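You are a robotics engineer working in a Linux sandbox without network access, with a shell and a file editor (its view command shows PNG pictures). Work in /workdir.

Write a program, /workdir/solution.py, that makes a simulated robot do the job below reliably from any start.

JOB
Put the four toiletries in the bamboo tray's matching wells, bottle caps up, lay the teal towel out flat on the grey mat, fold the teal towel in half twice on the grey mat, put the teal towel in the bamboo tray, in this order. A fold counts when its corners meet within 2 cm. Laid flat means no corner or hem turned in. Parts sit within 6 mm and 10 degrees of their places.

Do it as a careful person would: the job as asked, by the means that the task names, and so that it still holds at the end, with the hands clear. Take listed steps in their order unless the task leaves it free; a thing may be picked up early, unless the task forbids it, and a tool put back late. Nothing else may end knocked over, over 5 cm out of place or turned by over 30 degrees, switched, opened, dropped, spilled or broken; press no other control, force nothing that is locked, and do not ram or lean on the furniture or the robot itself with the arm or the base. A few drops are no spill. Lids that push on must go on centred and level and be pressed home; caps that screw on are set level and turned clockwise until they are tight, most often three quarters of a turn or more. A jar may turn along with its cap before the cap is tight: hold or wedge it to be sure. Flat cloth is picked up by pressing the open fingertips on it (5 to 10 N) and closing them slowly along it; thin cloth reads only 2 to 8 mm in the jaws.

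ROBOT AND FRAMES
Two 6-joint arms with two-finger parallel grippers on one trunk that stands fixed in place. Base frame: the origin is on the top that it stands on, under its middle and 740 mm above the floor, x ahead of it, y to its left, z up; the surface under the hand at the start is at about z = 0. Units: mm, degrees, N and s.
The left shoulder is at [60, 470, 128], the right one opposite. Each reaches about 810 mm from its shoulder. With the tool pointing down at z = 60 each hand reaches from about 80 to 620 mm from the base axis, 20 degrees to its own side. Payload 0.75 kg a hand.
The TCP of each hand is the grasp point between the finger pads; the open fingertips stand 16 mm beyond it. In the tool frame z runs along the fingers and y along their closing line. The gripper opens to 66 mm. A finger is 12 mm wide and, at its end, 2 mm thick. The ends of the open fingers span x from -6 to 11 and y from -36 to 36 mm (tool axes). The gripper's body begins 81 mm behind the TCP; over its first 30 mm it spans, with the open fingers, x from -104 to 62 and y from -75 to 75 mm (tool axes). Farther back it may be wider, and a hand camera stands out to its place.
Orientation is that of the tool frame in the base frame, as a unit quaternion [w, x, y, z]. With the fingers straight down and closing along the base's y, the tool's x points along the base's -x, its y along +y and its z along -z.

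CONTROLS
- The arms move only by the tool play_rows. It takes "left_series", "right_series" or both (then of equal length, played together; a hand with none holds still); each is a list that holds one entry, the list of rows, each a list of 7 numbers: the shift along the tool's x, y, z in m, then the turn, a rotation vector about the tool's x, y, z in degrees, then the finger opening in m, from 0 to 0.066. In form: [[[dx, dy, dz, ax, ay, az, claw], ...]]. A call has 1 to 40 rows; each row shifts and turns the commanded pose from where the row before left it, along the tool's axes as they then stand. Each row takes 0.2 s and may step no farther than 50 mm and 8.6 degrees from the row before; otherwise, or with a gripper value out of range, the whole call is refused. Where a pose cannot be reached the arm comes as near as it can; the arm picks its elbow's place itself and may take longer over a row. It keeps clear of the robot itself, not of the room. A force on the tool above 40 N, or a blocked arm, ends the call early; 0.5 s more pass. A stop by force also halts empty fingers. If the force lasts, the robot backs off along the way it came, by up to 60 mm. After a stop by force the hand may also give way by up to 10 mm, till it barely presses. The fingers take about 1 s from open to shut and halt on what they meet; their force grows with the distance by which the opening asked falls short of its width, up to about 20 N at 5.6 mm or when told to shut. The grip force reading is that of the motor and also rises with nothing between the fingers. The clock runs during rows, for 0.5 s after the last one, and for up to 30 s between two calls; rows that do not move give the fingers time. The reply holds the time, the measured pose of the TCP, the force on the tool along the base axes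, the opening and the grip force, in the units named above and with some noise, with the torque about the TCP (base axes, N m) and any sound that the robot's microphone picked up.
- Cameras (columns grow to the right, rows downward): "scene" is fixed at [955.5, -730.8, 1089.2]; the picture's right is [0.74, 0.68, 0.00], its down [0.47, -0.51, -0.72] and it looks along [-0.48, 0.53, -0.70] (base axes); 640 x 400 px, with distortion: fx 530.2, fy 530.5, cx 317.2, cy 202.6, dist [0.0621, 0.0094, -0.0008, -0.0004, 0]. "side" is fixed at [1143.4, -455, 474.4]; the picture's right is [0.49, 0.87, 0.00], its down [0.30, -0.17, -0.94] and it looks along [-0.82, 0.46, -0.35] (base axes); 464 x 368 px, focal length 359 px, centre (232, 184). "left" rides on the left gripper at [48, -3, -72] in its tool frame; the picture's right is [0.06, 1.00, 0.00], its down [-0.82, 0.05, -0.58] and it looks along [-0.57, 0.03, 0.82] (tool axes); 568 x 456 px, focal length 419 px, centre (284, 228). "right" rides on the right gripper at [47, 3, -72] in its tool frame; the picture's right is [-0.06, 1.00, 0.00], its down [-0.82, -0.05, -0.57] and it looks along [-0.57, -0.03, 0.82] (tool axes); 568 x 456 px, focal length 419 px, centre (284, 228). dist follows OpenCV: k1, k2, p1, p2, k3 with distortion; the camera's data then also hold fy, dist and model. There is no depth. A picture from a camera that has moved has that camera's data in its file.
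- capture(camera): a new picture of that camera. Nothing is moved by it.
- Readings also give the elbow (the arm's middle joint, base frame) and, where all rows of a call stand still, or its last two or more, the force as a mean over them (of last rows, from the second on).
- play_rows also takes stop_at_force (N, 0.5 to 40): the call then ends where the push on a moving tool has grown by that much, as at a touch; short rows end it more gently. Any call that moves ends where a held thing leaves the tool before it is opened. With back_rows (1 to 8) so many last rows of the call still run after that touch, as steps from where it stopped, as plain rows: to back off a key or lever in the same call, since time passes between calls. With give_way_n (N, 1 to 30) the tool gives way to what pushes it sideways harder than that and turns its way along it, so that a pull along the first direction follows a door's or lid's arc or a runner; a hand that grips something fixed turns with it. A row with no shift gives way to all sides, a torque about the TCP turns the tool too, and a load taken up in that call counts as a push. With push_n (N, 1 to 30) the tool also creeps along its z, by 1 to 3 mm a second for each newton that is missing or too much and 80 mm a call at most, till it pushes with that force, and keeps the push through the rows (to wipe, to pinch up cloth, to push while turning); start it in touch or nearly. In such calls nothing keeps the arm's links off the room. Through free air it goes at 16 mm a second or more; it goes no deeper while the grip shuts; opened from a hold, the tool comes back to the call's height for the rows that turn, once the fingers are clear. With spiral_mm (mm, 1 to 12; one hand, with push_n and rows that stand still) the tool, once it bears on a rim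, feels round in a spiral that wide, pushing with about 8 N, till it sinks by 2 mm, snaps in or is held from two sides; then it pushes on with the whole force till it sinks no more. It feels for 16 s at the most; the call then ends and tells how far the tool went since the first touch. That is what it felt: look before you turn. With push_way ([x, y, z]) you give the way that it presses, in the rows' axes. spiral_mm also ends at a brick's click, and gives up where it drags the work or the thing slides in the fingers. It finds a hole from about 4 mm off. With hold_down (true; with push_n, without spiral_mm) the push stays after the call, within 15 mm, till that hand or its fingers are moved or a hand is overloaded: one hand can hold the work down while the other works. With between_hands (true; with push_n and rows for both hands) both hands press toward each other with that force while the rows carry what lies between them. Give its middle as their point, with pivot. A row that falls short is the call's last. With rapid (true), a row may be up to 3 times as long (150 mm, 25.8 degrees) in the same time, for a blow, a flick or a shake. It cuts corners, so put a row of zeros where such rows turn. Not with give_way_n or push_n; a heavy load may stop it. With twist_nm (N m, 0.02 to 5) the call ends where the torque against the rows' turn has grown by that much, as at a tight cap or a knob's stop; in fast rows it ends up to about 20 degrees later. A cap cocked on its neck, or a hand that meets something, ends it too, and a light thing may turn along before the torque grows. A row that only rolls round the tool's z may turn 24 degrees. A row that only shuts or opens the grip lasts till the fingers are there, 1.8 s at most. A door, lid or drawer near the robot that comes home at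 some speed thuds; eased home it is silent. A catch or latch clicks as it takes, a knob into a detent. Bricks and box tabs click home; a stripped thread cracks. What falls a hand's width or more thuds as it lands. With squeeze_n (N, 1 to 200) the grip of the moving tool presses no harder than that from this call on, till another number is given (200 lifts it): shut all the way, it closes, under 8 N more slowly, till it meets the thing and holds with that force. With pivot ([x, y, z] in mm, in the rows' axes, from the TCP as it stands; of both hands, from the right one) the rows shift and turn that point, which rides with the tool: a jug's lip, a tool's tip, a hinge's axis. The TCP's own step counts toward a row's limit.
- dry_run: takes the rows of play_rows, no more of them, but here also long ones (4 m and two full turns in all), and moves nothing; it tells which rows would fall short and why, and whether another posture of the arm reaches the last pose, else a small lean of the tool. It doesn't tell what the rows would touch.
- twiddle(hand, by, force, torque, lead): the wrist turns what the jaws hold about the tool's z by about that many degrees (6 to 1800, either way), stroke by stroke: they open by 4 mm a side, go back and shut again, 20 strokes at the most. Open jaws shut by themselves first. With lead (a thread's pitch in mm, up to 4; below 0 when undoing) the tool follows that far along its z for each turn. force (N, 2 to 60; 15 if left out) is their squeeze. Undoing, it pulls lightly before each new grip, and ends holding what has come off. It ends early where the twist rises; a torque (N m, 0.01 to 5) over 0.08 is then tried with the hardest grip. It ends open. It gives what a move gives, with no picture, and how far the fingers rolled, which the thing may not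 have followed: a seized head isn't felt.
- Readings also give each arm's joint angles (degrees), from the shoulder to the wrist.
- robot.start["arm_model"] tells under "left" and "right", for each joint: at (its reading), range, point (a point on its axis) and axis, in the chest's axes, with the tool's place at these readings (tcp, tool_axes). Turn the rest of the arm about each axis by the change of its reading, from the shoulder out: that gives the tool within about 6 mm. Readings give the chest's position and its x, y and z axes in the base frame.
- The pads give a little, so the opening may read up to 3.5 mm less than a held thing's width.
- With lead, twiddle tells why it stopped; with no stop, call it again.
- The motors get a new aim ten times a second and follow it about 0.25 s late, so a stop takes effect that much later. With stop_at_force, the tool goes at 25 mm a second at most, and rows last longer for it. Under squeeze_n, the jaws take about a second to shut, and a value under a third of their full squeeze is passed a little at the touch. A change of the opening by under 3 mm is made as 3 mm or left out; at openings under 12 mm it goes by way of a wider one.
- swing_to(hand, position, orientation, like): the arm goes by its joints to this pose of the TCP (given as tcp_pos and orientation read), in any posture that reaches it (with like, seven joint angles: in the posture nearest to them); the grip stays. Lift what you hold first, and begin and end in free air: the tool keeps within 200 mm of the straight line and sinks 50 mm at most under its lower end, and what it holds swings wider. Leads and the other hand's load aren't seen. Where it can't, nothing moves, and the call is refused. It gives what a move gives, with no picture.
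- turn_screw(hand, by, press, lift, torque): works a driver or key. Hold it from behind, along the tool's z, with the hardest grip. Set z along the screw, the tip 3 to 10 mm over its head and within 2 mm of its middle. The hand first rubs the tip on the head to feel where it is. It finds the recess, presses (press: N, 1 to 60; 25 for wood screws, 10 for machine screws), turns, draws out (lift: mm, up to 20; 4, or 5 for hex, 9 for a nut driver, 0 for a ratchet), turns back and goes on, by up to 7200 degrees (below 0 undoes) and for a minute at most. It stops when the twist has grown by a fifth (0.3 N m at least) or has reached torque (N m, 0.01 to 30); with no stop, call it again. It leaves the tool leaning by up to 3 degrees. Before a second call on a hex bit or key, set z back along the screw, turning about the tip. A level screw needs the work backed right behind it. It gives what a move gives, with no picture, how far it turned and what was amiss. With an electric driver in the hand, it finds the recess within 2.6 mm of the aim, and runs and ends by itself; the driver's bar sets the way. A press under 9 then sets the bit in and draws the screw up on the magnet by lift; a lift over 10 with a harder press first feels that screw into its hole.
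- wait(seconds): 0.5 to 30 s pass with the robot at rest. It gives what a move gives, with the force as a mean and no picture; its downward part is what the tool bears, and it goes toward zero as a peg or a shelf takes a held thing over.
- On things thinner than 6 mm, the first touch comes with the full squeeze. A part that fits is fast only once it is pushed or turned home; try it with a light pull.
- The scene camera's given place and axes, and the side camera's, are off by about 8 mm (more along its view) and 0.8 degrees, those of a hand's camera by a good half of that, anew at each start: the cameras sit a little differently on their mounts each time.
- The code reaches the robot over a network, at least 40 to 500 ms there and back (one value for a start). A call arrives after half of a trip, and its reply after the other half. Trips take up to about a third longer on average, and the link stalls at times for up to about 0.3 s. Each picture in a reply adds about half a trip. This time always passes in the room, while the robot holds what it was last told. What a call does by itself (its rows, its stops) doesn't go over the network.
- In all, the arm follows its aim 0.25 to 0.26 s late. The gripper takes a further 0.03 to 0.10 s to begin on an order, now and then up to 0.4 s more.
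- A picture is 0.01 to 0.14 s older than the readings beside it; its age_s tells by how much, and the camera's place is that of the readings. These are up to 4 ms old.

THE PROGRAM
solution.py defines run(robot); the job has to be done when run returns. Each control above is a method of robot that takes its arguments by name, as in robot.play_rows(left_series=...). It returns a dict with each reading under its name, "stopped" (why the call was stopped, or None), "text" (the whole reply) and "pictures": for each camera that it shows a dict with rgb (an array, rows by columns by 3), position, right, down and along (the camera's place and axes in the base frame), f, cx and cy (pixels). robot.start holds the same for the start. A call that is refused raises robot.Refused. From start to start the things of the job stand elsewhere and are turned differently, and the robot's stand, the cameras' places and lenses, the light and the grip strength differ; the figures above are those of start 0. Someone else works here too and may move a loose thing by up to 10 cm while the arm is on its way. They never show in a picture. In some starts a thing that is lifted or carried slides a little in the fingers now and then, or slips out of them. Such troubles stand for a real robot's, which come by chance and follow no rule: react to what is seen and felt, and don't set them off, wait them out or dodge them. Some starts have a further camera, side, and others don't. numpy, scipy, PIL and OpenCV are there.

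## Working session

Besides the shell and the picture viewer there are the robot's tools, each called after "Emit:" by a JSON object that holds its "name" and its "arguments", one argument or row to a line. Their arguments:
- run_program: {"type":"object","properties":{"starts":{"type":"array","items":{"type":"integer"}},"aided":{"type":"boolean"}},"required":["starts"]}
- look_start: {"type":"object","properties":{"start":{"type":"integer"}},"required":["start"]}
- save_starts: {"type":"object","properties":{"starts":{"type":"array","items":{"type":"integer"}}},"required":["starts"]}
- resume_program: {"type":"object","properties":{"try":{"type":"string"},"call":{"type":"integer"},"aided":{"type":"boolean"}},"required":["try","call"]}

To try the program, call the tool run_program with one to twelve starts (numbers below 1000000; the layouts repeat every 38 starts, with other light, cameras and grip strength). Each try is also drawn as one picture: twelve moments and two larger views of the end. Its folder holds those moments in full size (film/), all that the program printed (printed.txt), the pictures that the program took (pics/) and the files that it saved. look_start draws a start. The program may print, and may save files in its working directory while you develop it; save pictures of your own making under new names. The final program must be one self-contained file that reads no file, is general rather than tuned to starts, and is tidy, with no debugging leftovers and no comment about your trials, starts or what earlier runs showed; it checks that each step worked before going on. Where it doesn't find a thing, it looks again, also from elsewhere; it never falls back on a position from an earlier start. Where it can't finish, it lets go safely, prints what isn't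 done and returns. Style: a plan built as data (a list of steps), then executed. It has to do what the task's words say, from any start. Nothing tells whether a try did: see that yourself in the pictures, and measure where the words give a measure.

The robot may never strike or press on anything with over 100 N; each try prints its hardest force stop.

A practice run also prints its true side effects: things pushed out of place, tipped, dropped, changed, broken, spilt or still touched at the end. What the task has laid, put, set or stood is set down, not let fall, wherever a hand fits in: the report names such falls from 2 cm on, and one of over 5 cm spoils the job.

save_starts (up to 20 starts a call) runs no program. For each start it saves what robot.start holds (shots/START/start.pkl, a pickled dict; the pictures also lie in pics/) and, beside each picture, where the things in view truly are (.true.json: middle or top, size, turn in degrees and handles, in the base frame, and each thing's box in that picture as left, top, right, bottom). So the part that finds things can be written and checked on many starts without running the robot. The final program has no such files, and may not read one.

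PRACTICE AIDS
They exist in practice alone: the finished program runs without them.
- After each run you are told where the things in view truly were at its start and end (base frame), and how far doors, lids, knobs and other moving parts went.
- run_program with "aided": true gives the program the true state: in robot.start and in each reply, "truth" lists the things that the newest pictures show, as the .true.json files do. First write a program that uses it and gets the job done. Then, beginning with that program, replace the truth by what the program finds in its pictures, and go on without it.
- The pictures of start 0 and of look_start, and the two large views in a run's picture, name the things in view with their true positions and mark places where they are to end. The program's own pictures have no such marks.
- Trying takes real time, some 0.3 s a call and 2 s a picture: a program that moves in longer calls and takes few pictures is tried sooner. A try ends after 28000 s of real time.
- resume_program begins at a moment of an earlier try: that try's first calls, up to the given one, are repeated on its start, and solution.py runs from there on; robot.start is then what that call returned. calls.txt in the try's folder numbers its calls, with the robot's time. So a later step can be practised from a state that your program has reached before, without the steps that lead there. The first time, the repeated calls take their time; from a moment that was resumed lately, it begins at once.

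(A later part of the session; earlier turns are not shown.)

```bash
cd /workdir && ls && wc -l src/*.py && cat src/80_cloth.py
```

```text
dev
pics
runs
shots
solution.py
src
start0
view
   108 src/10_head.py
   242 src/20_arm.py
   186 src/30_view.py
   149 src/40_survey.py
    98 src/50_things.py
   182 src/55_see_things.py
   368 src/60_toiletries.py
   108 src/70_see_towel.py
   211 src/80_cloth.py
   199 src/85_towel.py
  1851 total


# ---------------------------------------------------------------- handling cloth

PINCH_PUSH = 7.0
PINCH_BEARING = 9.0, 19.0  # as read, with the joints' friction
LEAST_GAP = 2.0
CORNER_INSET = 38.0
HEM_PINCHES = {1: (15, 44, 0, LEAST_GAP), 2: (17, 48, 7, 4.0), 4: (22, 60, 9, 8.0)}  # by layers: inset, opening, tilt, least gap
SHAKE = [-50, 50, -50, 50, -50, 0]  # in time with the swing of the hanging towel
SIDE = {"left": 1, "right": -1}


@dataclass
class Pinch:
    """Where the fingertips come down, the heading across their closing line, and how wide they stand."""
    point: np.ndarray
    yaw: float
    opening: float
    tilt: tuple = (0.0, 0.0, 0.0)  # a rotation vector that sets one finger lower
    play: tuple = (0,)  # by how much the yaw may be off
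    later: list = ()  # stations that the hand has to take with this hold


def corner_pinch(corner, later=()):
    """A pinch across a corner's bisector; its yaw points out of the cloth."""
    return Pinch(corner.point + CORNER_INSET * corner.inward, heading(-corner.inward), 50.0, play=(0, -15, 15, -30, 30), later=later)


def tip_pinch(corner, later):
    """A pinch along a corner's bisector, from which the cloth hangs as a flat sheet."""
    return Pinch(corner.point + 34 * corner.inward, heading(-corner.inward) + 90, 44.0, play=(0, -15, 15, -30, 30), later=later)


def hem_pinch(hem, inward, layers):
    """A pinch with one finger just outside a point on a hem, set a little lower, and the other on the cloth."""
    inset, opening, tilt, _ = HEM_PINCHES[layers]
    across = np.cross(inward, UP)
    return Pinch(hem + inset * inward + UP * layers, heading(across), opening, tilt * across)


@dataclass
class Move:
    """Pinches, each with its later stations; the towel may be shaken at the first of these and hangs at rest at the second."""
    name: str
    pinches: dict
    way: int = 0
    shake: bool = False
    most_gap: float = OPEN


class Hands:
    """Pinches, carries and lets go of cloth. A station is (fingertips' position, yaw of the pinch[, tilt of the tool])."""

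    def __init__(self, rig, survey):
        self.rig, self.survey, self.arms = rig, survey, rig.arms
        self.things = []
        self.holds = {}  # for each hand that holds cloth, how far the tool's yaw is from its pinch's
        self.least_gap = LEAST_GAP

    @property
    def free(self):
        return [hand for hand in HANDS if hand not in self.holds]

    def tool_at(self, hand, station, offset):
        position, yaw, *tilt = station
        return self.arms[hand].leant(position, turn(np.sum(tilt + [np.zeros(3)], axis=0)) @ pointing(yaw + offset))

    def room(self, tool):
        """How far the hand's body is from the toiletries, the tray and the wall."""
        return clearance(carry(tool, BODY_POINTS), self.things, self.survey.tray)

    def best_hold(self, hand, pinch):
        """The tool's pose for a pinch and its yaw's offset: with a level closing line, and free to go on to the later stations."""
        arm, options = self.arms[hand], []
        for flip, play in itertools.product((0, 180), pinch.play):
            try:
                later = [self.tool_at(hand, station, flip + play) for station in pinch.later]
            except Failed:
                continue
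            for lean in sorted(range(-36, 37, 6), key=abs):
                wanted = turn(pinch.tilt) @ pointing(pinch.yaw + flip + play, lean)
                try:
                    tool = arm.leant(pinch.point, wanted, most=8)
                except Failed:
                    continue
                rolls = np.degrees([arm.solve(each)[5] for each in [tool] + later])
                room = min(self.room(each) for each in [tool] + later)
                if room > 2 and np.abs(np.diff(rolls)).max(initial=0) < 170:
                    cost = (0.3 * abs(lean) + 170 * abs(tool[2, 1] - wanted[2, 1]) + 0.3 * abs(play) + 0.03 * np.abs(rolls).max()
                            + max(0, np.abs(rolls).max() - 150) + max(0, 15 - room))
                    options.append((cost, tool, flip + play))
        if not options:
            raise Failed(f"the {hand} hand cannot take the towel at {pinch.point.round()}")
        return min(options, key=lambda option: option[0])[1:]

    def can_take(self, pinches):
        try:
            return self.rig.room_between({hand: self.arms[hand].solve(self.best_hold(hand, pinches[hand])[0] if hand in pinches else self.rest(hand))
                                          for hand in HANDS}) > 15
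        except Failed:
            return False

    def rest(self, hand):
        """Where a hand keeps out of the other's way and out of the scene camera's view of the mat."""
        return self.arms[hand].leant([220, SIDE[hand] * 440, 220], pointing())

    def move(self, ways, **options):
        stopped = self.rig.move(ways, **options)
        if stopped:
            raise Failed(stopped)

    def travel(self, goals, openings):
        """Takes the empty hands to poses or to their rest, over the towel and the toiletries."""
        ways = {}
        for hand in self.free:
            arm = self.arms[hand]
            goal = goals[hand] if hand in goals else self.rest(hand)
            ways[hand] = [arm.raised(tool, max(OVER_THINGS, (tool @ TIP)[2, 3])) for tool in (arm.pose, goal)] + [goal]
        self.move(ways, speed=230, openings=openings, rest=1)

    def take(self, pinches, layers=1):
        """Presses the open fingertips on the cloth, closes them slowly, lifts them a little and checks that they hold it."""
        holds = {hand: self.best_hold(hand, pinch) for hand, pinch in pinches.items()}
        tools = {hand: tool for hand, (tool, _) in holds.items()}
        note("pinch", *[f"{hand} {(tool @ TIP)[:3, 3].round()} {tool[:3, 2].round(2)} {holds[hand][1]}" for hand, tool in tools.items()])

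        def over(height):
            return {hand: self.arms[hand].raised(tool, (tool @ TIP)[2, 3] + height) for hand, tool in tools.items()}

        self.travel(over(40), {hand: pinch.opening for hand, pinch in pinches.items()})
        self.move(over(12), speed=80)
        self.holds.update({hand: offset for hand, (_, offset) in holds.items()})
        self.move(tools, speed=40, push=PINCH_PUSH, rest=1)
        note("pressed", *[self.arms[hand].pose[:3, 3] - tool[:3, 3] for hand, tool in tools.items()])
        for hand in tools:
            self.shut(hand)
        self.move(over(18), speed=60)
        note("gaps", *[self.arms[hand].gap for hand in tools])
        self.least_gap = HEM_PINCHES[layers][3]
        self.check_holds()

    def shut(self, hand):
        """Closes the fingers along the cloth, going on where its giving way ends a call early."""
        arm = self.arms[hand]
        for _ in range(5):
            for push in PINCH_PUSH * np.array([1, 1.6, 2.2]):
                if arm.gap < 14 or PINCH_BEARING[0] < arm.bearing < (PINCH_BEARING[1] if push == PINCH_PUSH else np.inf):
                    break
                self.rig.press([hand], push)
            note("shut", hand, arm.gap, arm.bearing)
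            stopped = arm.opening > 16 and self.rig.grip({hand: 12}, (arm.opening - 12) / 40)
            if not (stopped or self.rig.grip({hand: 0})):
                return
            arm.opening = min(OPEN, arm.gap)
        raise Failed("the fingers do not close on the towel")

    def check_holds(self):
        for hand in self.holds:
            if self.arms[hand].gap < self.least_gap:
                raise Failed(f"the {hand} hand has no hold on the towel")

    def lead(self, stations, speed=120.0):
        """Carries the cloth through stations, as many for each hand, and checks that it is still held."""
        self.move({hand: [self.tool_at(hand, station, self.holds[hand]) for station in way] for hand, way in stations.items()}, speed=speed, rest=1)
        self.check_holds()

    def hang_and_lay(self, move):
        self.take(move.pinches)
        if any(self.arms[hand].gap > move.most_gap for hand in move.pinches):
            raise Failed("the fingers hold more than one layer")
        ways = {}
        for hand, pinch in move.pinches.items():
            arm, (position, yaw, *_) = self.arms[hand], pinch.later[0]
            roll = arm.solve(self.tool_at(hand, pinch.later[0], self.holds[hand]))[5] - arm.joints[5]
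            turned = wrapped(yaw - pinch.yaw + arm.sense * np.degrees(roll)) - arm.sense * np.degrees(roll)  # the way that the wrist can go
            ways[hand] = [(at_height((pinch.point + position) / 2, 0.55 * position[2]), yaw - turned / 2), (position, yaw)]
        self.lead(ways, speed=150)
        if move.shake:
            self.lead({hand: [(np.add(position, [swing, 0, 0]), yaw) for swing in SHAKE] for hand, (_, (position, yaw)) in ways.items()}, speed=235)
        self.lead({hand: pinch.later[1:2] for hand, pinch in move.pinches.items()})
        self.rig.robot.wait(seconds=0.5)
        note("hanging", truth_now(self.rig))
        self.lead({hand: pinch.later[2:] for hand, pinch in move.pinches.items()})
        self.let_go(list(move.pinches), away=(20 * move.way, 0, 0))

    def let_go(self, hands, opening=40.0, away=(0.0, 0.0, 0.0)):
        """Opens the fingers, draws them out of the cloth and lifts them."""
        self.rig.grip({hand: opening for hand in hands}, 0.4)
        ways = {}
        for hand in hands:
            self.holds.pop(hand)
            arm = self.arms[hand]
            out = arm.raised(shifted(arm.pose, away), arm.tip[2, 3] + 35)
            ways[hand] = [out, arm.raised(out, max(OVER_THINGS, arm.tip[2, 3] + 50))]
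        self.move(ways, speed=80)

    def put_down(self):
        """Lowers whatever the hands still hold onto the table, well clear of the tray, and lets go of it."""
        holding = [hand for hand in self.holds if self.arms[hand].gap >= LEAST_GAP and self.arms[hand].tip[2, 3] > 45]
        empty = [hand for hand in self.holds if hand not in holding]
        if empty:
            self.let_go(empty, OPEN)
        ways = {}
        for hand in holding:
            arm = self.arms[hand]
            spot = np.clip(arm.tip[:3, 3], [280, -450, 0], [460, self.survey.mat_place[1] + (60 if len(holding) == 1 else 180), 400])
            ways[hand] = [arm.leant(at_height(spot, z), pointing(heading(-arm.pose[:3, 0]))) for z in (spot[2], 40)]
        if ways:
            self.rig.move(ways, speed=120)
            self.let_go(holding, OPEN)
```

```bash
cd /workdir && cat src/85_towel.py
```

```text
# ---------------------------------------------------------------- laying out, folding and packing the towel

DRAW_OUT = [([265, 30, 470], 30), ([240, 110, 505], 30), ([277, -15, 395], 30), ([353, -265, 170], 15), ([385, -370, 62], 15), ([402, -425, 20], 15)]
FIRST_ARC = [(0.15, 65, 0), (0.5, 95, 0), (0.82, 70, 0), (1, 22, 20)]  # share of the way, height, tilt
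SECOND_ARC = [(0.1, 80, 2), (0.3, 135, 6), (0.5, 150, 10), (0.7, 125, 14), (0.87, 75, 17), (1, 30, 20)]
INTO_BAY = [(100, -60, 290, 0), (118, 0, 220, 0), (112, 0, 178, 0), (-12, 0, 65, 15), (-58, 0, 32, 20)]  # from the bay's middle; tilt


class Towel:
    """Lays the towel out on the mat, folds it and puts it in the tray."""

    def __init__(self, rig, survey):
        self.rig, self.survey, self.arms = rig, survey, rig.arms
        self.hands = Hands(rig, survey)
        self.last = Move("", {})  # the last move that was made
        self.failed = []  # the moves that have failed since
        self.widest, self.spreads = 0.0, []  # how far spreading has opened the towel, and which ways it was spread since to no gain

    # ------------------------------------------------------------ looking

    def look(self, z=LAYER / 2):
        """The towel's outline, from the scene camera and from the free hands, which go to where they see it best."""
        try:
            points = Outline([self.rig.look("scene")], z, self.hands.things).points
        except Failed:
            points = carry(self.survey.mat, [[-140, -450, 0], [140, 400, 0]])
        x = np.clip(points[:, 0].min() - 20, 170, 330)
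        ys = {"left": np.clip(points[:, 1].max() - 80, 100, 500), "right": np.clip(points[:, 1].min() + 80, -500, -160)}
        free = self.hands.free
        self.hands.travel({hand: self.arms[hand].leant([x, ys[hand], 250], pointing()) for hand in free}, {hand: OPEN for hand in free})
        outline = Outline([self.rig.look(camera) for camera in ["scene"] + free], z, self.hands.things)
        note("look", truth_note(outline))
        return outline

    # ------------------------------------------------------------ laying it flat

    def is_flat(self, outline):
        corners, stray = outline.quad()
        sides = np.array([length(corners[k].point - corners[k - 1].point) for k in range(4)])
        note("flat?", sides, stray, [round(corner.angle) for corner in corners], np.array([corner.blunt for corner in corners]), outline.open) if outline.open > 0.8 else 0
        return (all(corner.square for corner in corners) and stray < 20 and outline.open > 0.93
                and np.all(np.abs(sides - np.tile(TOWEL_SIZE[::-1], 2)) < 18))

    def on_mat(self, outline):
        return np.all(np.abs(carry(inverse(self.survey.mat), outline.points)[:, :2]) < MAT_SIZE / 2)

    def lay_flat(self):
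        """Looks and makes the most promising move that the hands can reach, until the towel lies flat on the mat."""
        for _ in range(16):
            outline = self.look()
            if self.is_flat(outline) and self.on_mat(outline):
                return outline
            if outline.open > self.widest + 0.03:
                self.widest, self.spreads = outline.open, []
            moves = itertools.chain(self.by_long_edge(outline), self.by_diagonal(outline), self.by_corner(outline))
            move = next((move for move in moves if self.failures(move) < 2 and self.hands.can_take(move.pinches)), None)
            if move is None:
                raise Failed("the towel is out of reach")
            note("MOVE", move.name)
            self.failed.append(move)
            self.hands.hang_and_lay(move)
            self.last, self.failed = move, []
            self.widest, self.spreads = (self.widest, self.spreads + [move.way]) if move.way else (0, [])
        raise Failed("the towel does not come to lie flat")

    def failures(self, move):
        """How often the same move has just failed."""
        return sum(move.pinches.keys() == other.pinches.keys() and all(length(pinch.point - other.pinches[hand].point) < 25 for hand, pinch in move.pinches.items())
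                   for other in self.failed)

    def by_long_edge(self, outline):
        """Moves that hang the towel up by an uncovered long edge and spread it on the mat: away from the robot (way 1), or toward it."""
        found = []
        for left, right in itertools.permutations([corner for corner in outline.corners() if corner.angle < 128], 2):
            chord = left.point - right.point
            square = [corner.square and (corner.edges @ unit(way * chord)).max() > 0.88 for corner, way in ((left, -1), (right, 1))]
            if not ((315 if outline.open > 0.7 else 365) < length(chord) < 440 and chord[1] > 0 and any(square)):
                continue
            if all(square) and length(chord) < 375:
                square = [abs(a.angle - 90) < abs(b.angle - 90) for a, b in ((left, right), (right, left))]
            move, share = self.spread(outline, (left, right), square), outline.edge_share(left.point, right.point)
            note("edge", left.point[:2], right.point[:2], [round(c.angle) for c in (left, right)], [int(f) for f in square], move.way, share)
            if share > 0.72 and self.spreads.count(move.way) < (3 if outline.open > 0.88 else 1):
                found.append((share + 0.3 * sum(square) - 0.3 * (move.way == self.last.way) - abs(length(chord) - TOWEL_SIZE[1]) / 200, move))
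        return [move for _, move in sorted(found, key=lambda pair: -pair[0])]

    def spread(self, outline, corners, square):
        """The move by the edge between a left and a right corner. Held by its hem, the towel hangs straight.

        A hold at the tip of a flap would keep that shut, so the hand takes the hem well away from it if the flap leaves room.
        """
        leftward, missing = unit(corners[0].point - corners[1].point), TOWEL_SIZE[1] - length(corners[0].point - corners[1].point)
        way = int(np.sign(np.cross(leftward, outline.middle - corners[0].point)[2]))
        slack = np.clip(missing, 0, 15) * (missing < 45)
        x, y = self.survey.mat_place[:2]
        end = x - 10 + way * (TOWEL_SIZE[0] / 2 - 20)
        start = min(end - way * 340, 560)
        path = [(350, 310, 0), (start, 300, 0), (start + 10 * way, 262, 0), (end - 60 * way, 35, 15), (end, 8, 20)]
        pinches = {}
        for hand, corner, free, other in zip(HANDS, corners, square, square[::-1]):
            if free or outline.open > 0.68:
                pinch, yaw = hem_pinch(*outline.hem(corner, -SIDE[hand] * leftward, 22 if free else 130 if corner.angle < 90 else 50), 1), 90 * way
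            else:
                pinch, yaw = corner_pinch(corner), SIDE[hand] * (90 - 45 * way)
            inset = SIDE[hand] * (corner.point - pinch.point) @ leftward + (missing - slack) * (0.5 if free == other else other)
            pinch.later = [([x, y + SIDE[hand] * (TOWEL_SIZE[1] / 2 - inset), z], yaw, [0, way * tilt, 0]) for x, z, tilt in path]
            pinches[hand] = pinch
        return Move(f"spread {way} {[round(length(pinches[h].point - c.point)) for h, c in zip(HANDS, corners)]}", pinches, way, shake=outline.open < 0.88)

    def by_diagonal(self, outline):
        """Moves that hang the towel up by two opposite corners, so that the other two come to lie free."""
        y = self.survey.mat_place[1] - 50
        pairs = itertools.permutations(outline.corners(), 2)
        for left, right in sorted(pairs, key=lambda pair: -length(pair[0].point - pair[1].point)):
            chord = left.point - right.point
            if length(chord) > 455 and chord[1] > 0 and (self.last.way or len(self.last.pinches) < 2):
                apart = min(length(chord), length(TOWEL_SIZE)) - CORNER_INSET * (right.inward - left.inward) @ unit(chord) - 4
                path = [(300, 300), (160, 300), (450, 40), (500, 12)]
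                yield Move("diagonal", {hand: corner_pinch(corner, [([x, y + SIDE[hand] * apart / 2, z], SIDE[hand] * 90) for x, z in path])
                                        for hand, corner in zip(HANDS, (left, right))})

    def by_corner(self, outline):
        """Moves that hang the towel from one corner and draw it out at full length, so that a true corner trails."""
        def promise(corner):
            drawn = length(corner.point - DRAW_OUT[-1][0]) if len(self.last.pinches) == 1 else 0
            return 0.15 * drawn - abs(corner.angle - 85) - 3 * corner.blunt

        moves = [Move("draw", {"right": tip_pinch(corner, DRAW_OUT)}, most_gap=7 if len(self.failed) < 2 else OPEN)
                 for corner in sorted(outline.corners(widest=160), key=promise, reverse=True)]
        yield from sorted(moves, key=self.failures) if len(self.failed) < 2 else moves

    # ------------------------------------------------------------ folding and packing

    def arc(self, start, end, pinch, heights):
        """Stations over which a hem is turned over from start to end, with the fingers pointing ever more back at the fold."""
        across = np.cross(unit(at_height(end - start, 0)), UP)
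        turned = wrapped(heading(across) - pinch.yaw)
        return [(at_height(start + share * (end - start), z), pinch.yaw + share * turned, pinch.tilt, -tilt * across) for share, z, tilt in heights]

    def fold_along(self, outline):
        """Lays the far long edge on the near one, with a hand at either end. Pinching drags the towel a little, so they look again on the way."""
        near_right, far_right, far_left, near_left = (corner.point for corner in outline.quad()[0])
        leftward = unit(far_left + near_left - far_right - near_right)
        inward = np.cross(UP, leftward)
        pinches = {"left": hem_pinch(far_left - 20 * leftward, inward, 1), "right": hem_pinch(far_right + 20 * leftward, inward, 1)}

        def aim(hand, corner):
            pinches[hand].later = self.arc(pinches[hand].point, corner + (5 - 20 * SIDE[hand]) * leftward - 28 * inward, pinches[hand], FIRST_ARC)

        corners = {hand: (near_left + near_right + SIDE[hand] * TOWEL_SIZE[1] * leftward) / 2 for hand in HANDS}
        for hand, near in zip(HANDS, (near_left, near_right)):
            corners[hand] += ((near - corners[hand]) @ inward - 17) * inward
            aim(hand, corners[hand])
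        self.hands.take(pinches)
        self.hands.lead({hand: pinch.later[:-1] for hand, pinch in pinches.items()}, speed=100)
        for hand in HANDS:
            found = Outline([self.rig.look(hand)]).corner_near(corners[hand], 30)
            note("near", hand, corners[hand][:2], found[:2], tw() and np.array(tw()["own_corners"]).astype(int).tolist())
            aim(hand, found)
        self.hands.lead({hand: pinch.later[-1:] for hand, pinch in pinches.items()}, speed=60)
        note("held", truth_now(self.rig), *[self.arms[hand].tip[:3, 3] for hand in HANDS])
        self.hands.let_go(HANDS, 40, 15 * inward)

    def fold_across(self, outline):
        """Draws the strip to the right, till its left end is within the right hand's reach, and lays its right end on that."""
        near_right, _, _, near_left = (corner.point for corner in outline.quad()[0])
        inward = unit(near_left - near_right)
        aside = 68 * np.cross(inward, UP)
        pinch = hem_pinch(near_right + aside, inward, 2)
        drawn = max(20, near_left[1] - 60) * inward
        start = at_height(pinch.point - drawn, 25)
        pinch.later = self.arc(start, near_left - drawn + aside - 48 * inward, pinch, SECOND_ARC)
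        self.hands.take({"right": pinch}, layers=2)
        self.hands.lead({"right": [(start, pinch.yaw, pinch.tilt)]}, speed=80)
        near_left = self.look(LAYER).quad()[0][3].point
        self.hands.travel({}, {})
        inward = unit(at_height(near_left + aside - start, 0))
        stations = self.arc(start, near_left + 68 * np.cross(inward, UP) - 35 * inward, pinch, SECOND_ARC)
        self.hands.lead({"right": stations[:-1]}, speed=100)
        self.hands.lead({"right": stations[-1:]}, speed=60)
        note("held", truth_now(self.rig), self.arms["right"].tip[:3, 3], near_left)
        self.hands.let_go(["right"], 44, 18 * inward)

    def pack(self, outline):
        """Hangs the folded towel by its open end and lays it down in the tray's bay, the fold first."""
        near_right, far_right, far_left, near_left = (corner.point for corner in outline.quad()[0])
        inward = unit(near_right + far_right - near_left - far_left)
        pinch = hem_pinch(near_left + 68 * np.cross(UP, inward), inward, 4)
        bay, yaw = self.survey.tray @ pose(np.eye(3), at_height(TOWEL_BAY, 0)), self.survey.tray_place[2] - 90
        pinch.later = [(pinch.point + 40 * inward + 110 * UP, pinch.yaw), (pinch.point + 90 * inward + 270 * UP, pinch.yaw)]
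        pinch.later += [(carry(bay, [x, y, z]), yaw, tilt * along(yaw)) for x, y, z, tilt in INTO_BAY]
        self.hands.take({"left": pinch}, layers=4)
        self.hands.lead({"left": pinch.later[:4]}, speed=100)
        self.rig.robot.wait(seconds=0.5)
        self.hands.lead({"left": pinch.later[4:]}, speed=70)
        note("held", truth_now(self.rig))
        self.hands.let_go(["left"], 50, -15 * bay[:3, 0])
```

```bash
cd /workdir && cat src/70_see_towel.py && cat dev/exp_w2.py dev/harness.py
```

```text
# ---------------------------------------------------------------- the towel in pictures

TOWEL_SIZE = np.array([283.0, 418.0])
LAYER = 4.0
CELL = 2.0


@dataclass(eq=False)
class Corner:
    """A convex corner of an outline: where its two edges meet, their directions from there, and how far short the cloth ends."""
    point: np.ndarray
    edges: np.ndarray
    blunt: float

    @property
    def inward(self):
        return unit(self.edges.sum(axis=0))

    @property
    def angle(self):
        return np.degrees(np.arccos(np.clip(self.edges[0] @ self.edges[1], -1, 1)))

    @property
    def square(self):
        return 75 < self.angle < 107 and self.blunt < 8


class Outline:
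    """The outline of the towel on a level, as far as all of some views agree on it."""

    def __init__(self, views, z=LAYER / 2, things=()):
        layers, self.shades = [], []
        for view in views:
            hidden = view.fingers | view.cover(view.limbs + [carry(thing.pose, thing.outline()) for thing in things])
            teal = -view.red * (view.yellow < 0.1)
            layers.append(view.top_view(np.where(hidden & (teal < 0.45), np.nan, teal), *TABLE_AREA, CELL, z))
            if view.arm:
                self.shades.append((view, np.where(hidden, np.nan, np.log(view.light + 10))))
        teal = np.fmin.reduce(layers)
        nearest = ndimage.distance_transform_edt(np.isnan(teal), return_distances=False, return_indices=True)
        mask = cv2.morphologyEx((teal[tuple(nearest)] > 0.28).astype(np.uint8), cv2.MORPH_CLOSE, np.ones((3, 3)))
        ring = max(cv2.findContours(mask, cv2.RETR_EXTERNAL, cv2.CHAIN_APPROX_NONE)[0], key=cv2.contourArea, default=np.zeros((1, 1, 2), np.int32))
        self.open = cv2.contourArea(ring) * CELL ** 2 / TOWEL_SIZE.prod()  # its area, as a share of the towel's
        if self.open < 0.035:
            raise Failed("the towel is not in sight")
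        cells = ndimage.gaussian_filter1d(ring[:, 0, ::-1].astype(float), 0.8, axis=0, mode="wrap")
        run = np.r_[0, np.cumsum(length(np.roll(cells, -1, axis=0) - cells))]
        cells = np.column_stack([np.interp(np.arange(0, run[-1]), run[:-1], column, period=run[-1]) for column in cells.T])
        self.points = np.column_stack([TABLE_AREA[0] + CELL * cells, np.zeros(len(cells))])
        self.seen = sample(ndimage.binary_dilation(np.isnan(teal)) * 1.0, cells[:, ::-1]) < 0.5
        moments = cv2.moments(self.points[:, :2].astype(np.float32))
        self.middle = np.array([moments["m10"], moments["m01"], 0]) / moments["m00"]

    def depth(self, point):
        """How far inside the outline a point lies."""
        return cv2.pointPolygonTest(self.points[:, :2].astype(np.float32), (float(point[0]), float(point[1])), True)

    def corner_at(self, index, reach):
        """The corner that the outline makes within a reach to either side of one of its points."""
        sides = [self.points.take(index + way * np.arange(4, int(reach / CELL)), axis=0, mode="wrap") for way in (-1, 1)]
        edges = np.array([unit(np.polyfit(np.arange(len(side)), side, 1)[0]) for side in sides])
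        middles = [side.mean(axis=0) for side in sides]
        point = middles[0] + edges[0] * np.linalg.lstsq((edges * [[1], [-1]]).T, middles[1] - middles[0], rcond=0.05)[0][0]
        blunt = max(0.0, -self.depth(point))
        return Corner(point if blunt < 6 else self.points[index], edges, blunt)

    def corners(self, reach=45.0, widest=130.0):
        """All corners that were in sight, the sharpest first."""
        span = int(0.6 * reach / CELL)
        before, after = (unit(np.roll(self.points, way * span, axis=0) - self.points) for way in (1, -1))
        angles = np.degrees(np.arctan2(np.cross(after, before)[:, 2], np.sum(before * after, axis=1))) % 360
        peaks = np.flatnonzero((angles == ndimage.minimum_filter1d(angles, 2 * span + 1, mode="wrap")) & (angles < widest) & self.seen)
        return sorted((self.corner_at(index, reach) for index in peaks), key=lambda corner: corner.angle)

    def corner_near(self, point, reach=45.0):
        """The square corner that lies nearest to a point; the point itself if none shows there."""
        near = [corner.point for corner in self.corners(reach) if corner.square and length((corner.point - point)[:2]) < 35]
        return min(near, key=lambda found: length(found - point), default=point)

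    def hem(self, corner, way, distance):
        """The point of the outline at a distance from a corner, along the edge that runs most nearly some way, and the direction into the cloth."""
        edge = max(corner.edges, key=lambda edge: edge @ way)
        return self.points[np.argmin(length(self.points - corner.point - distance * edge))], unit(corner.inward - corner.inward @ edge * edge)

    def quad(self):
        """The near right, far right, far left and near left corner, if it is four-sided; also how far it strays from their sides."""
        box = cv2.boxPoints(cv2.minAreaRect(self.points[:, :2].astype(np.float32)))
        box = sorted(box, key=lambda point: heading(point - box.mean(axis=0)))
        corners = [self.corner_at(np.argmin(length(self.points[:, :2] - point)), 60) for point in box]
        polygon = np.float32([corner.point[:2] for corner in corners])
        return corners, max(abs(cv2.pointPolygonTest(polygon, point[:2].tolist(), True)) for point in self.points[self.seen])

    def edge_share(self, a, b):
        """Along how much of the way between two points an edge shows: the outline, or the shadow that a layer casts on the next."""
        ahead, aside = np.meshgrid(np.arange(25, length(b - a) - 25, 3.0), np.arange(-36, 36.5, 1.0), indexing="ij")
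        strip = a + ahead[..., None] * unit(b - a) + aside[..., None] * np.cross(UP, unit(b - a))
        strength = np.exp(-(KDTree(self.points).query(strip)[0] / 4) ** 2)
        for view, shade in self.shades:
            pixels = view.project(strip + UP * 2 * LAYER)
            band = np.where(view.inside(pixels), sample(shade, pixels), np.nan)
            dip = np.minimum(np.roll(band, 5, axis=1), np.roll(band, -5, axis=1)) - band
            strength = np.fmax(strength, np.clip(dip / 0.08, 0, 1))
        best = np.where(np.abs(aside[0]) < 14, 0.0, -np.inf)
        for row in strength:
            best = ndimage.maximum_filter1d(best, 3) + row
        return best[np.abs(aside[0]) < 14].max() / len(strength)
class Enough(Exception): pass
def run(robot):
    robot=Spy(robot); g=Rig(robot); robot.rig=g
    try:
        sv=survey_table(g); keep(g,sv,'cal.pkl'); T=Towel(g,sv); dbg('mat',sv.mat_place)
        flat=T.is_flat
        def limited(o):
            f=flat(o)
            if SPY.t>320 and not (f and T.on_mat(o)): raise Enough()
            return f
        T.is_flat=limited; o=None
        for k in range(9):
            try:
                o=T.lay_flat(); keep(g,sv,'flat.pkl'); break
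            except Failed as f:
                dbg('FAILED',f); T.hands.put_down()
        quad_note(o)
        for step,z,name in ((T.fold_along,4,'once'),(T.fold_across,8,'twice'),(T.pack,14,'packed')):
            dbg('MOVE',name)
            step(o); o=T.look(z); quad_note(o); keep(g,sv,name+'.pkl')
    except Enough: keep(g,sv,'end.pkl')
    except Failed as f: dbg('FAILED',f)
    except Exception: dbg(_tb.format_exc())
import pickle as _pk, time as _tm, traceback as _tb
np.set_printoptions(precision=1,suppress=True,linewidth=200)
class Spy:
    def __init__(s,robot):
        s._r=robot; s.start=s.start0=robot.start; s.Refused=robot.Refused; s.n=0; s.truth=robot.start.get('truth'); s.t=0; s.t0=_tm.time()
        s.f=open('log.pkl','wb'); _pk.dump(('start',{},robot.start),s.f); s.dbg=open('dbg.txt','w'); s.rig=None
        globals()['SPY']=s
    def __getattr__(s,name):
        fn=getattr(s._r,name)
        def call(**kw):
            r=fn(**kw); s.n+=1; s.t=r.get('time_s',s.t); s.last=r
            if r.get('truth'): s.truth=r['truth']
            d={k:v for k,v in r.items() if k!='text'}
            if s.rig: d['state']=dict(errors={h:a.errors.copy() for h,a in s.rig.arms.items()},scene=s.rig.scene_error.copy(),cmd={h:a.command.copy() for h,a in s.rig.arms.items()})
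            _pk.dump((name,kw,d),s.f); s.f.flush()
            if r['stopped']: dbg('STOP',r['stopped'])
            for k in r:
                if 'short' in k: dbg('SHORT',k,r[k])
            return r
        return call
    def thing(s,name): return [t for t in s.truth if t['name']==name]
def dbg(*a):
    print(f'[{SPY.n} {SPY.t:.0f}s]',*a,file=SPY.dbg,flush=True)
def readlog(d):
    out=[]
    with open(d+'/log.pkl','rb') as f:
        while True:
            try: out.append(_pk.load(f))
            except EOFError: return out
def tw():
    t=SPY.thing('teal towel')
    return t[0] if t else None
def twc():
    t=tw(); return np.array(t['own_corners']) if t else None
def snap(g,cams=('scene',),note=''):
    vs=[g.look(c) for c in cams]; t=tw()
    dbg(note,'corners',t and t['own_corners'],'open',t and t.get('lies_open'),'top',t and t['top_z'])
    return vs
def st(g,h,note=''):
    a=g.arms[h]; r=SPY.last
    dbg(note,h,a.pose[:3,3],'gap',a.gap,'F',r.get(h+'_wrist_force'),'grip',r.get(h+'_grip_force'))
def keep(g,sv,name='state.pkl',**more):
    _pk.dump(dict(n=SPY.n,start=SPY.start0,errors={h:a.errors for h,a in g.arms.items()},scene=g.scene_error,cmd={h:a.command for h,a in g.arms.items()},opening={h:a.opening for h,a in g.arms.items()},mat=sv.mat_place,tray=sv.tray_place,more=more),open(name,'wb'))
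    dbg('KEPT',name,'call',SPY.n)
class _R: pass
def restore(robot,path):
    d=_pk.load(open(path,'rb')); f=_R(); f.start=d['start']; g=Rig(f); g.robot=robot; robot.rig=g; robot.start0=d['start']; robot.n=d['n']
    for h,a in g.arms.items(): a.errors=d['errors'][h]; a.command=d['cmd'][h]; a.opening=d['opening'][h]
    g.scene_error=d['scene']; g.take(robot.wait(seconds=0.5))
    sv=Survey.__new__(Survey); sv.rig=g; sv.views=[]; sv.mat_place=d['mat']; sv.tray_place=d['tray']
    return g,sv,d['more']

def note(*a):
    dbg(*[round(float(x),2) if isinstance(x,(float,np.floating)) else x for x in a])
def truth_note(o):
    t=tw()
    if not t: return ''
    return f"open {t['lies_open']} top {t['top_z']} own {np.array(t['own_corners']).astype(int).tolist()} seen {[(*c.point[:2].round().astype(int).tolist(),round(c.angle)) for c in o.corners()]}"
def truth_now(g):
    g.look('scene'); t=tw()
    return t and np.array(t['own_corners']).astype(int).tolist()
def quad_note(o):
    cs,stray=o.quad(); P=np.array([c.point[:2] for c in cs]); C=twc()
    d=np.linalg.norm(C[:,None,:2]-C[None,:,:2],axis=2)
    dbg('QUAD',P.round().astype(int).tolist(),'sides',length(P-np.roll(P,1,axis=0)),'ang',[round(c.angle) for c in cs],'stray',round(stray,1),'pairs',d[np.triu_indices(4,1)].round().astype(int).tolist())
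```

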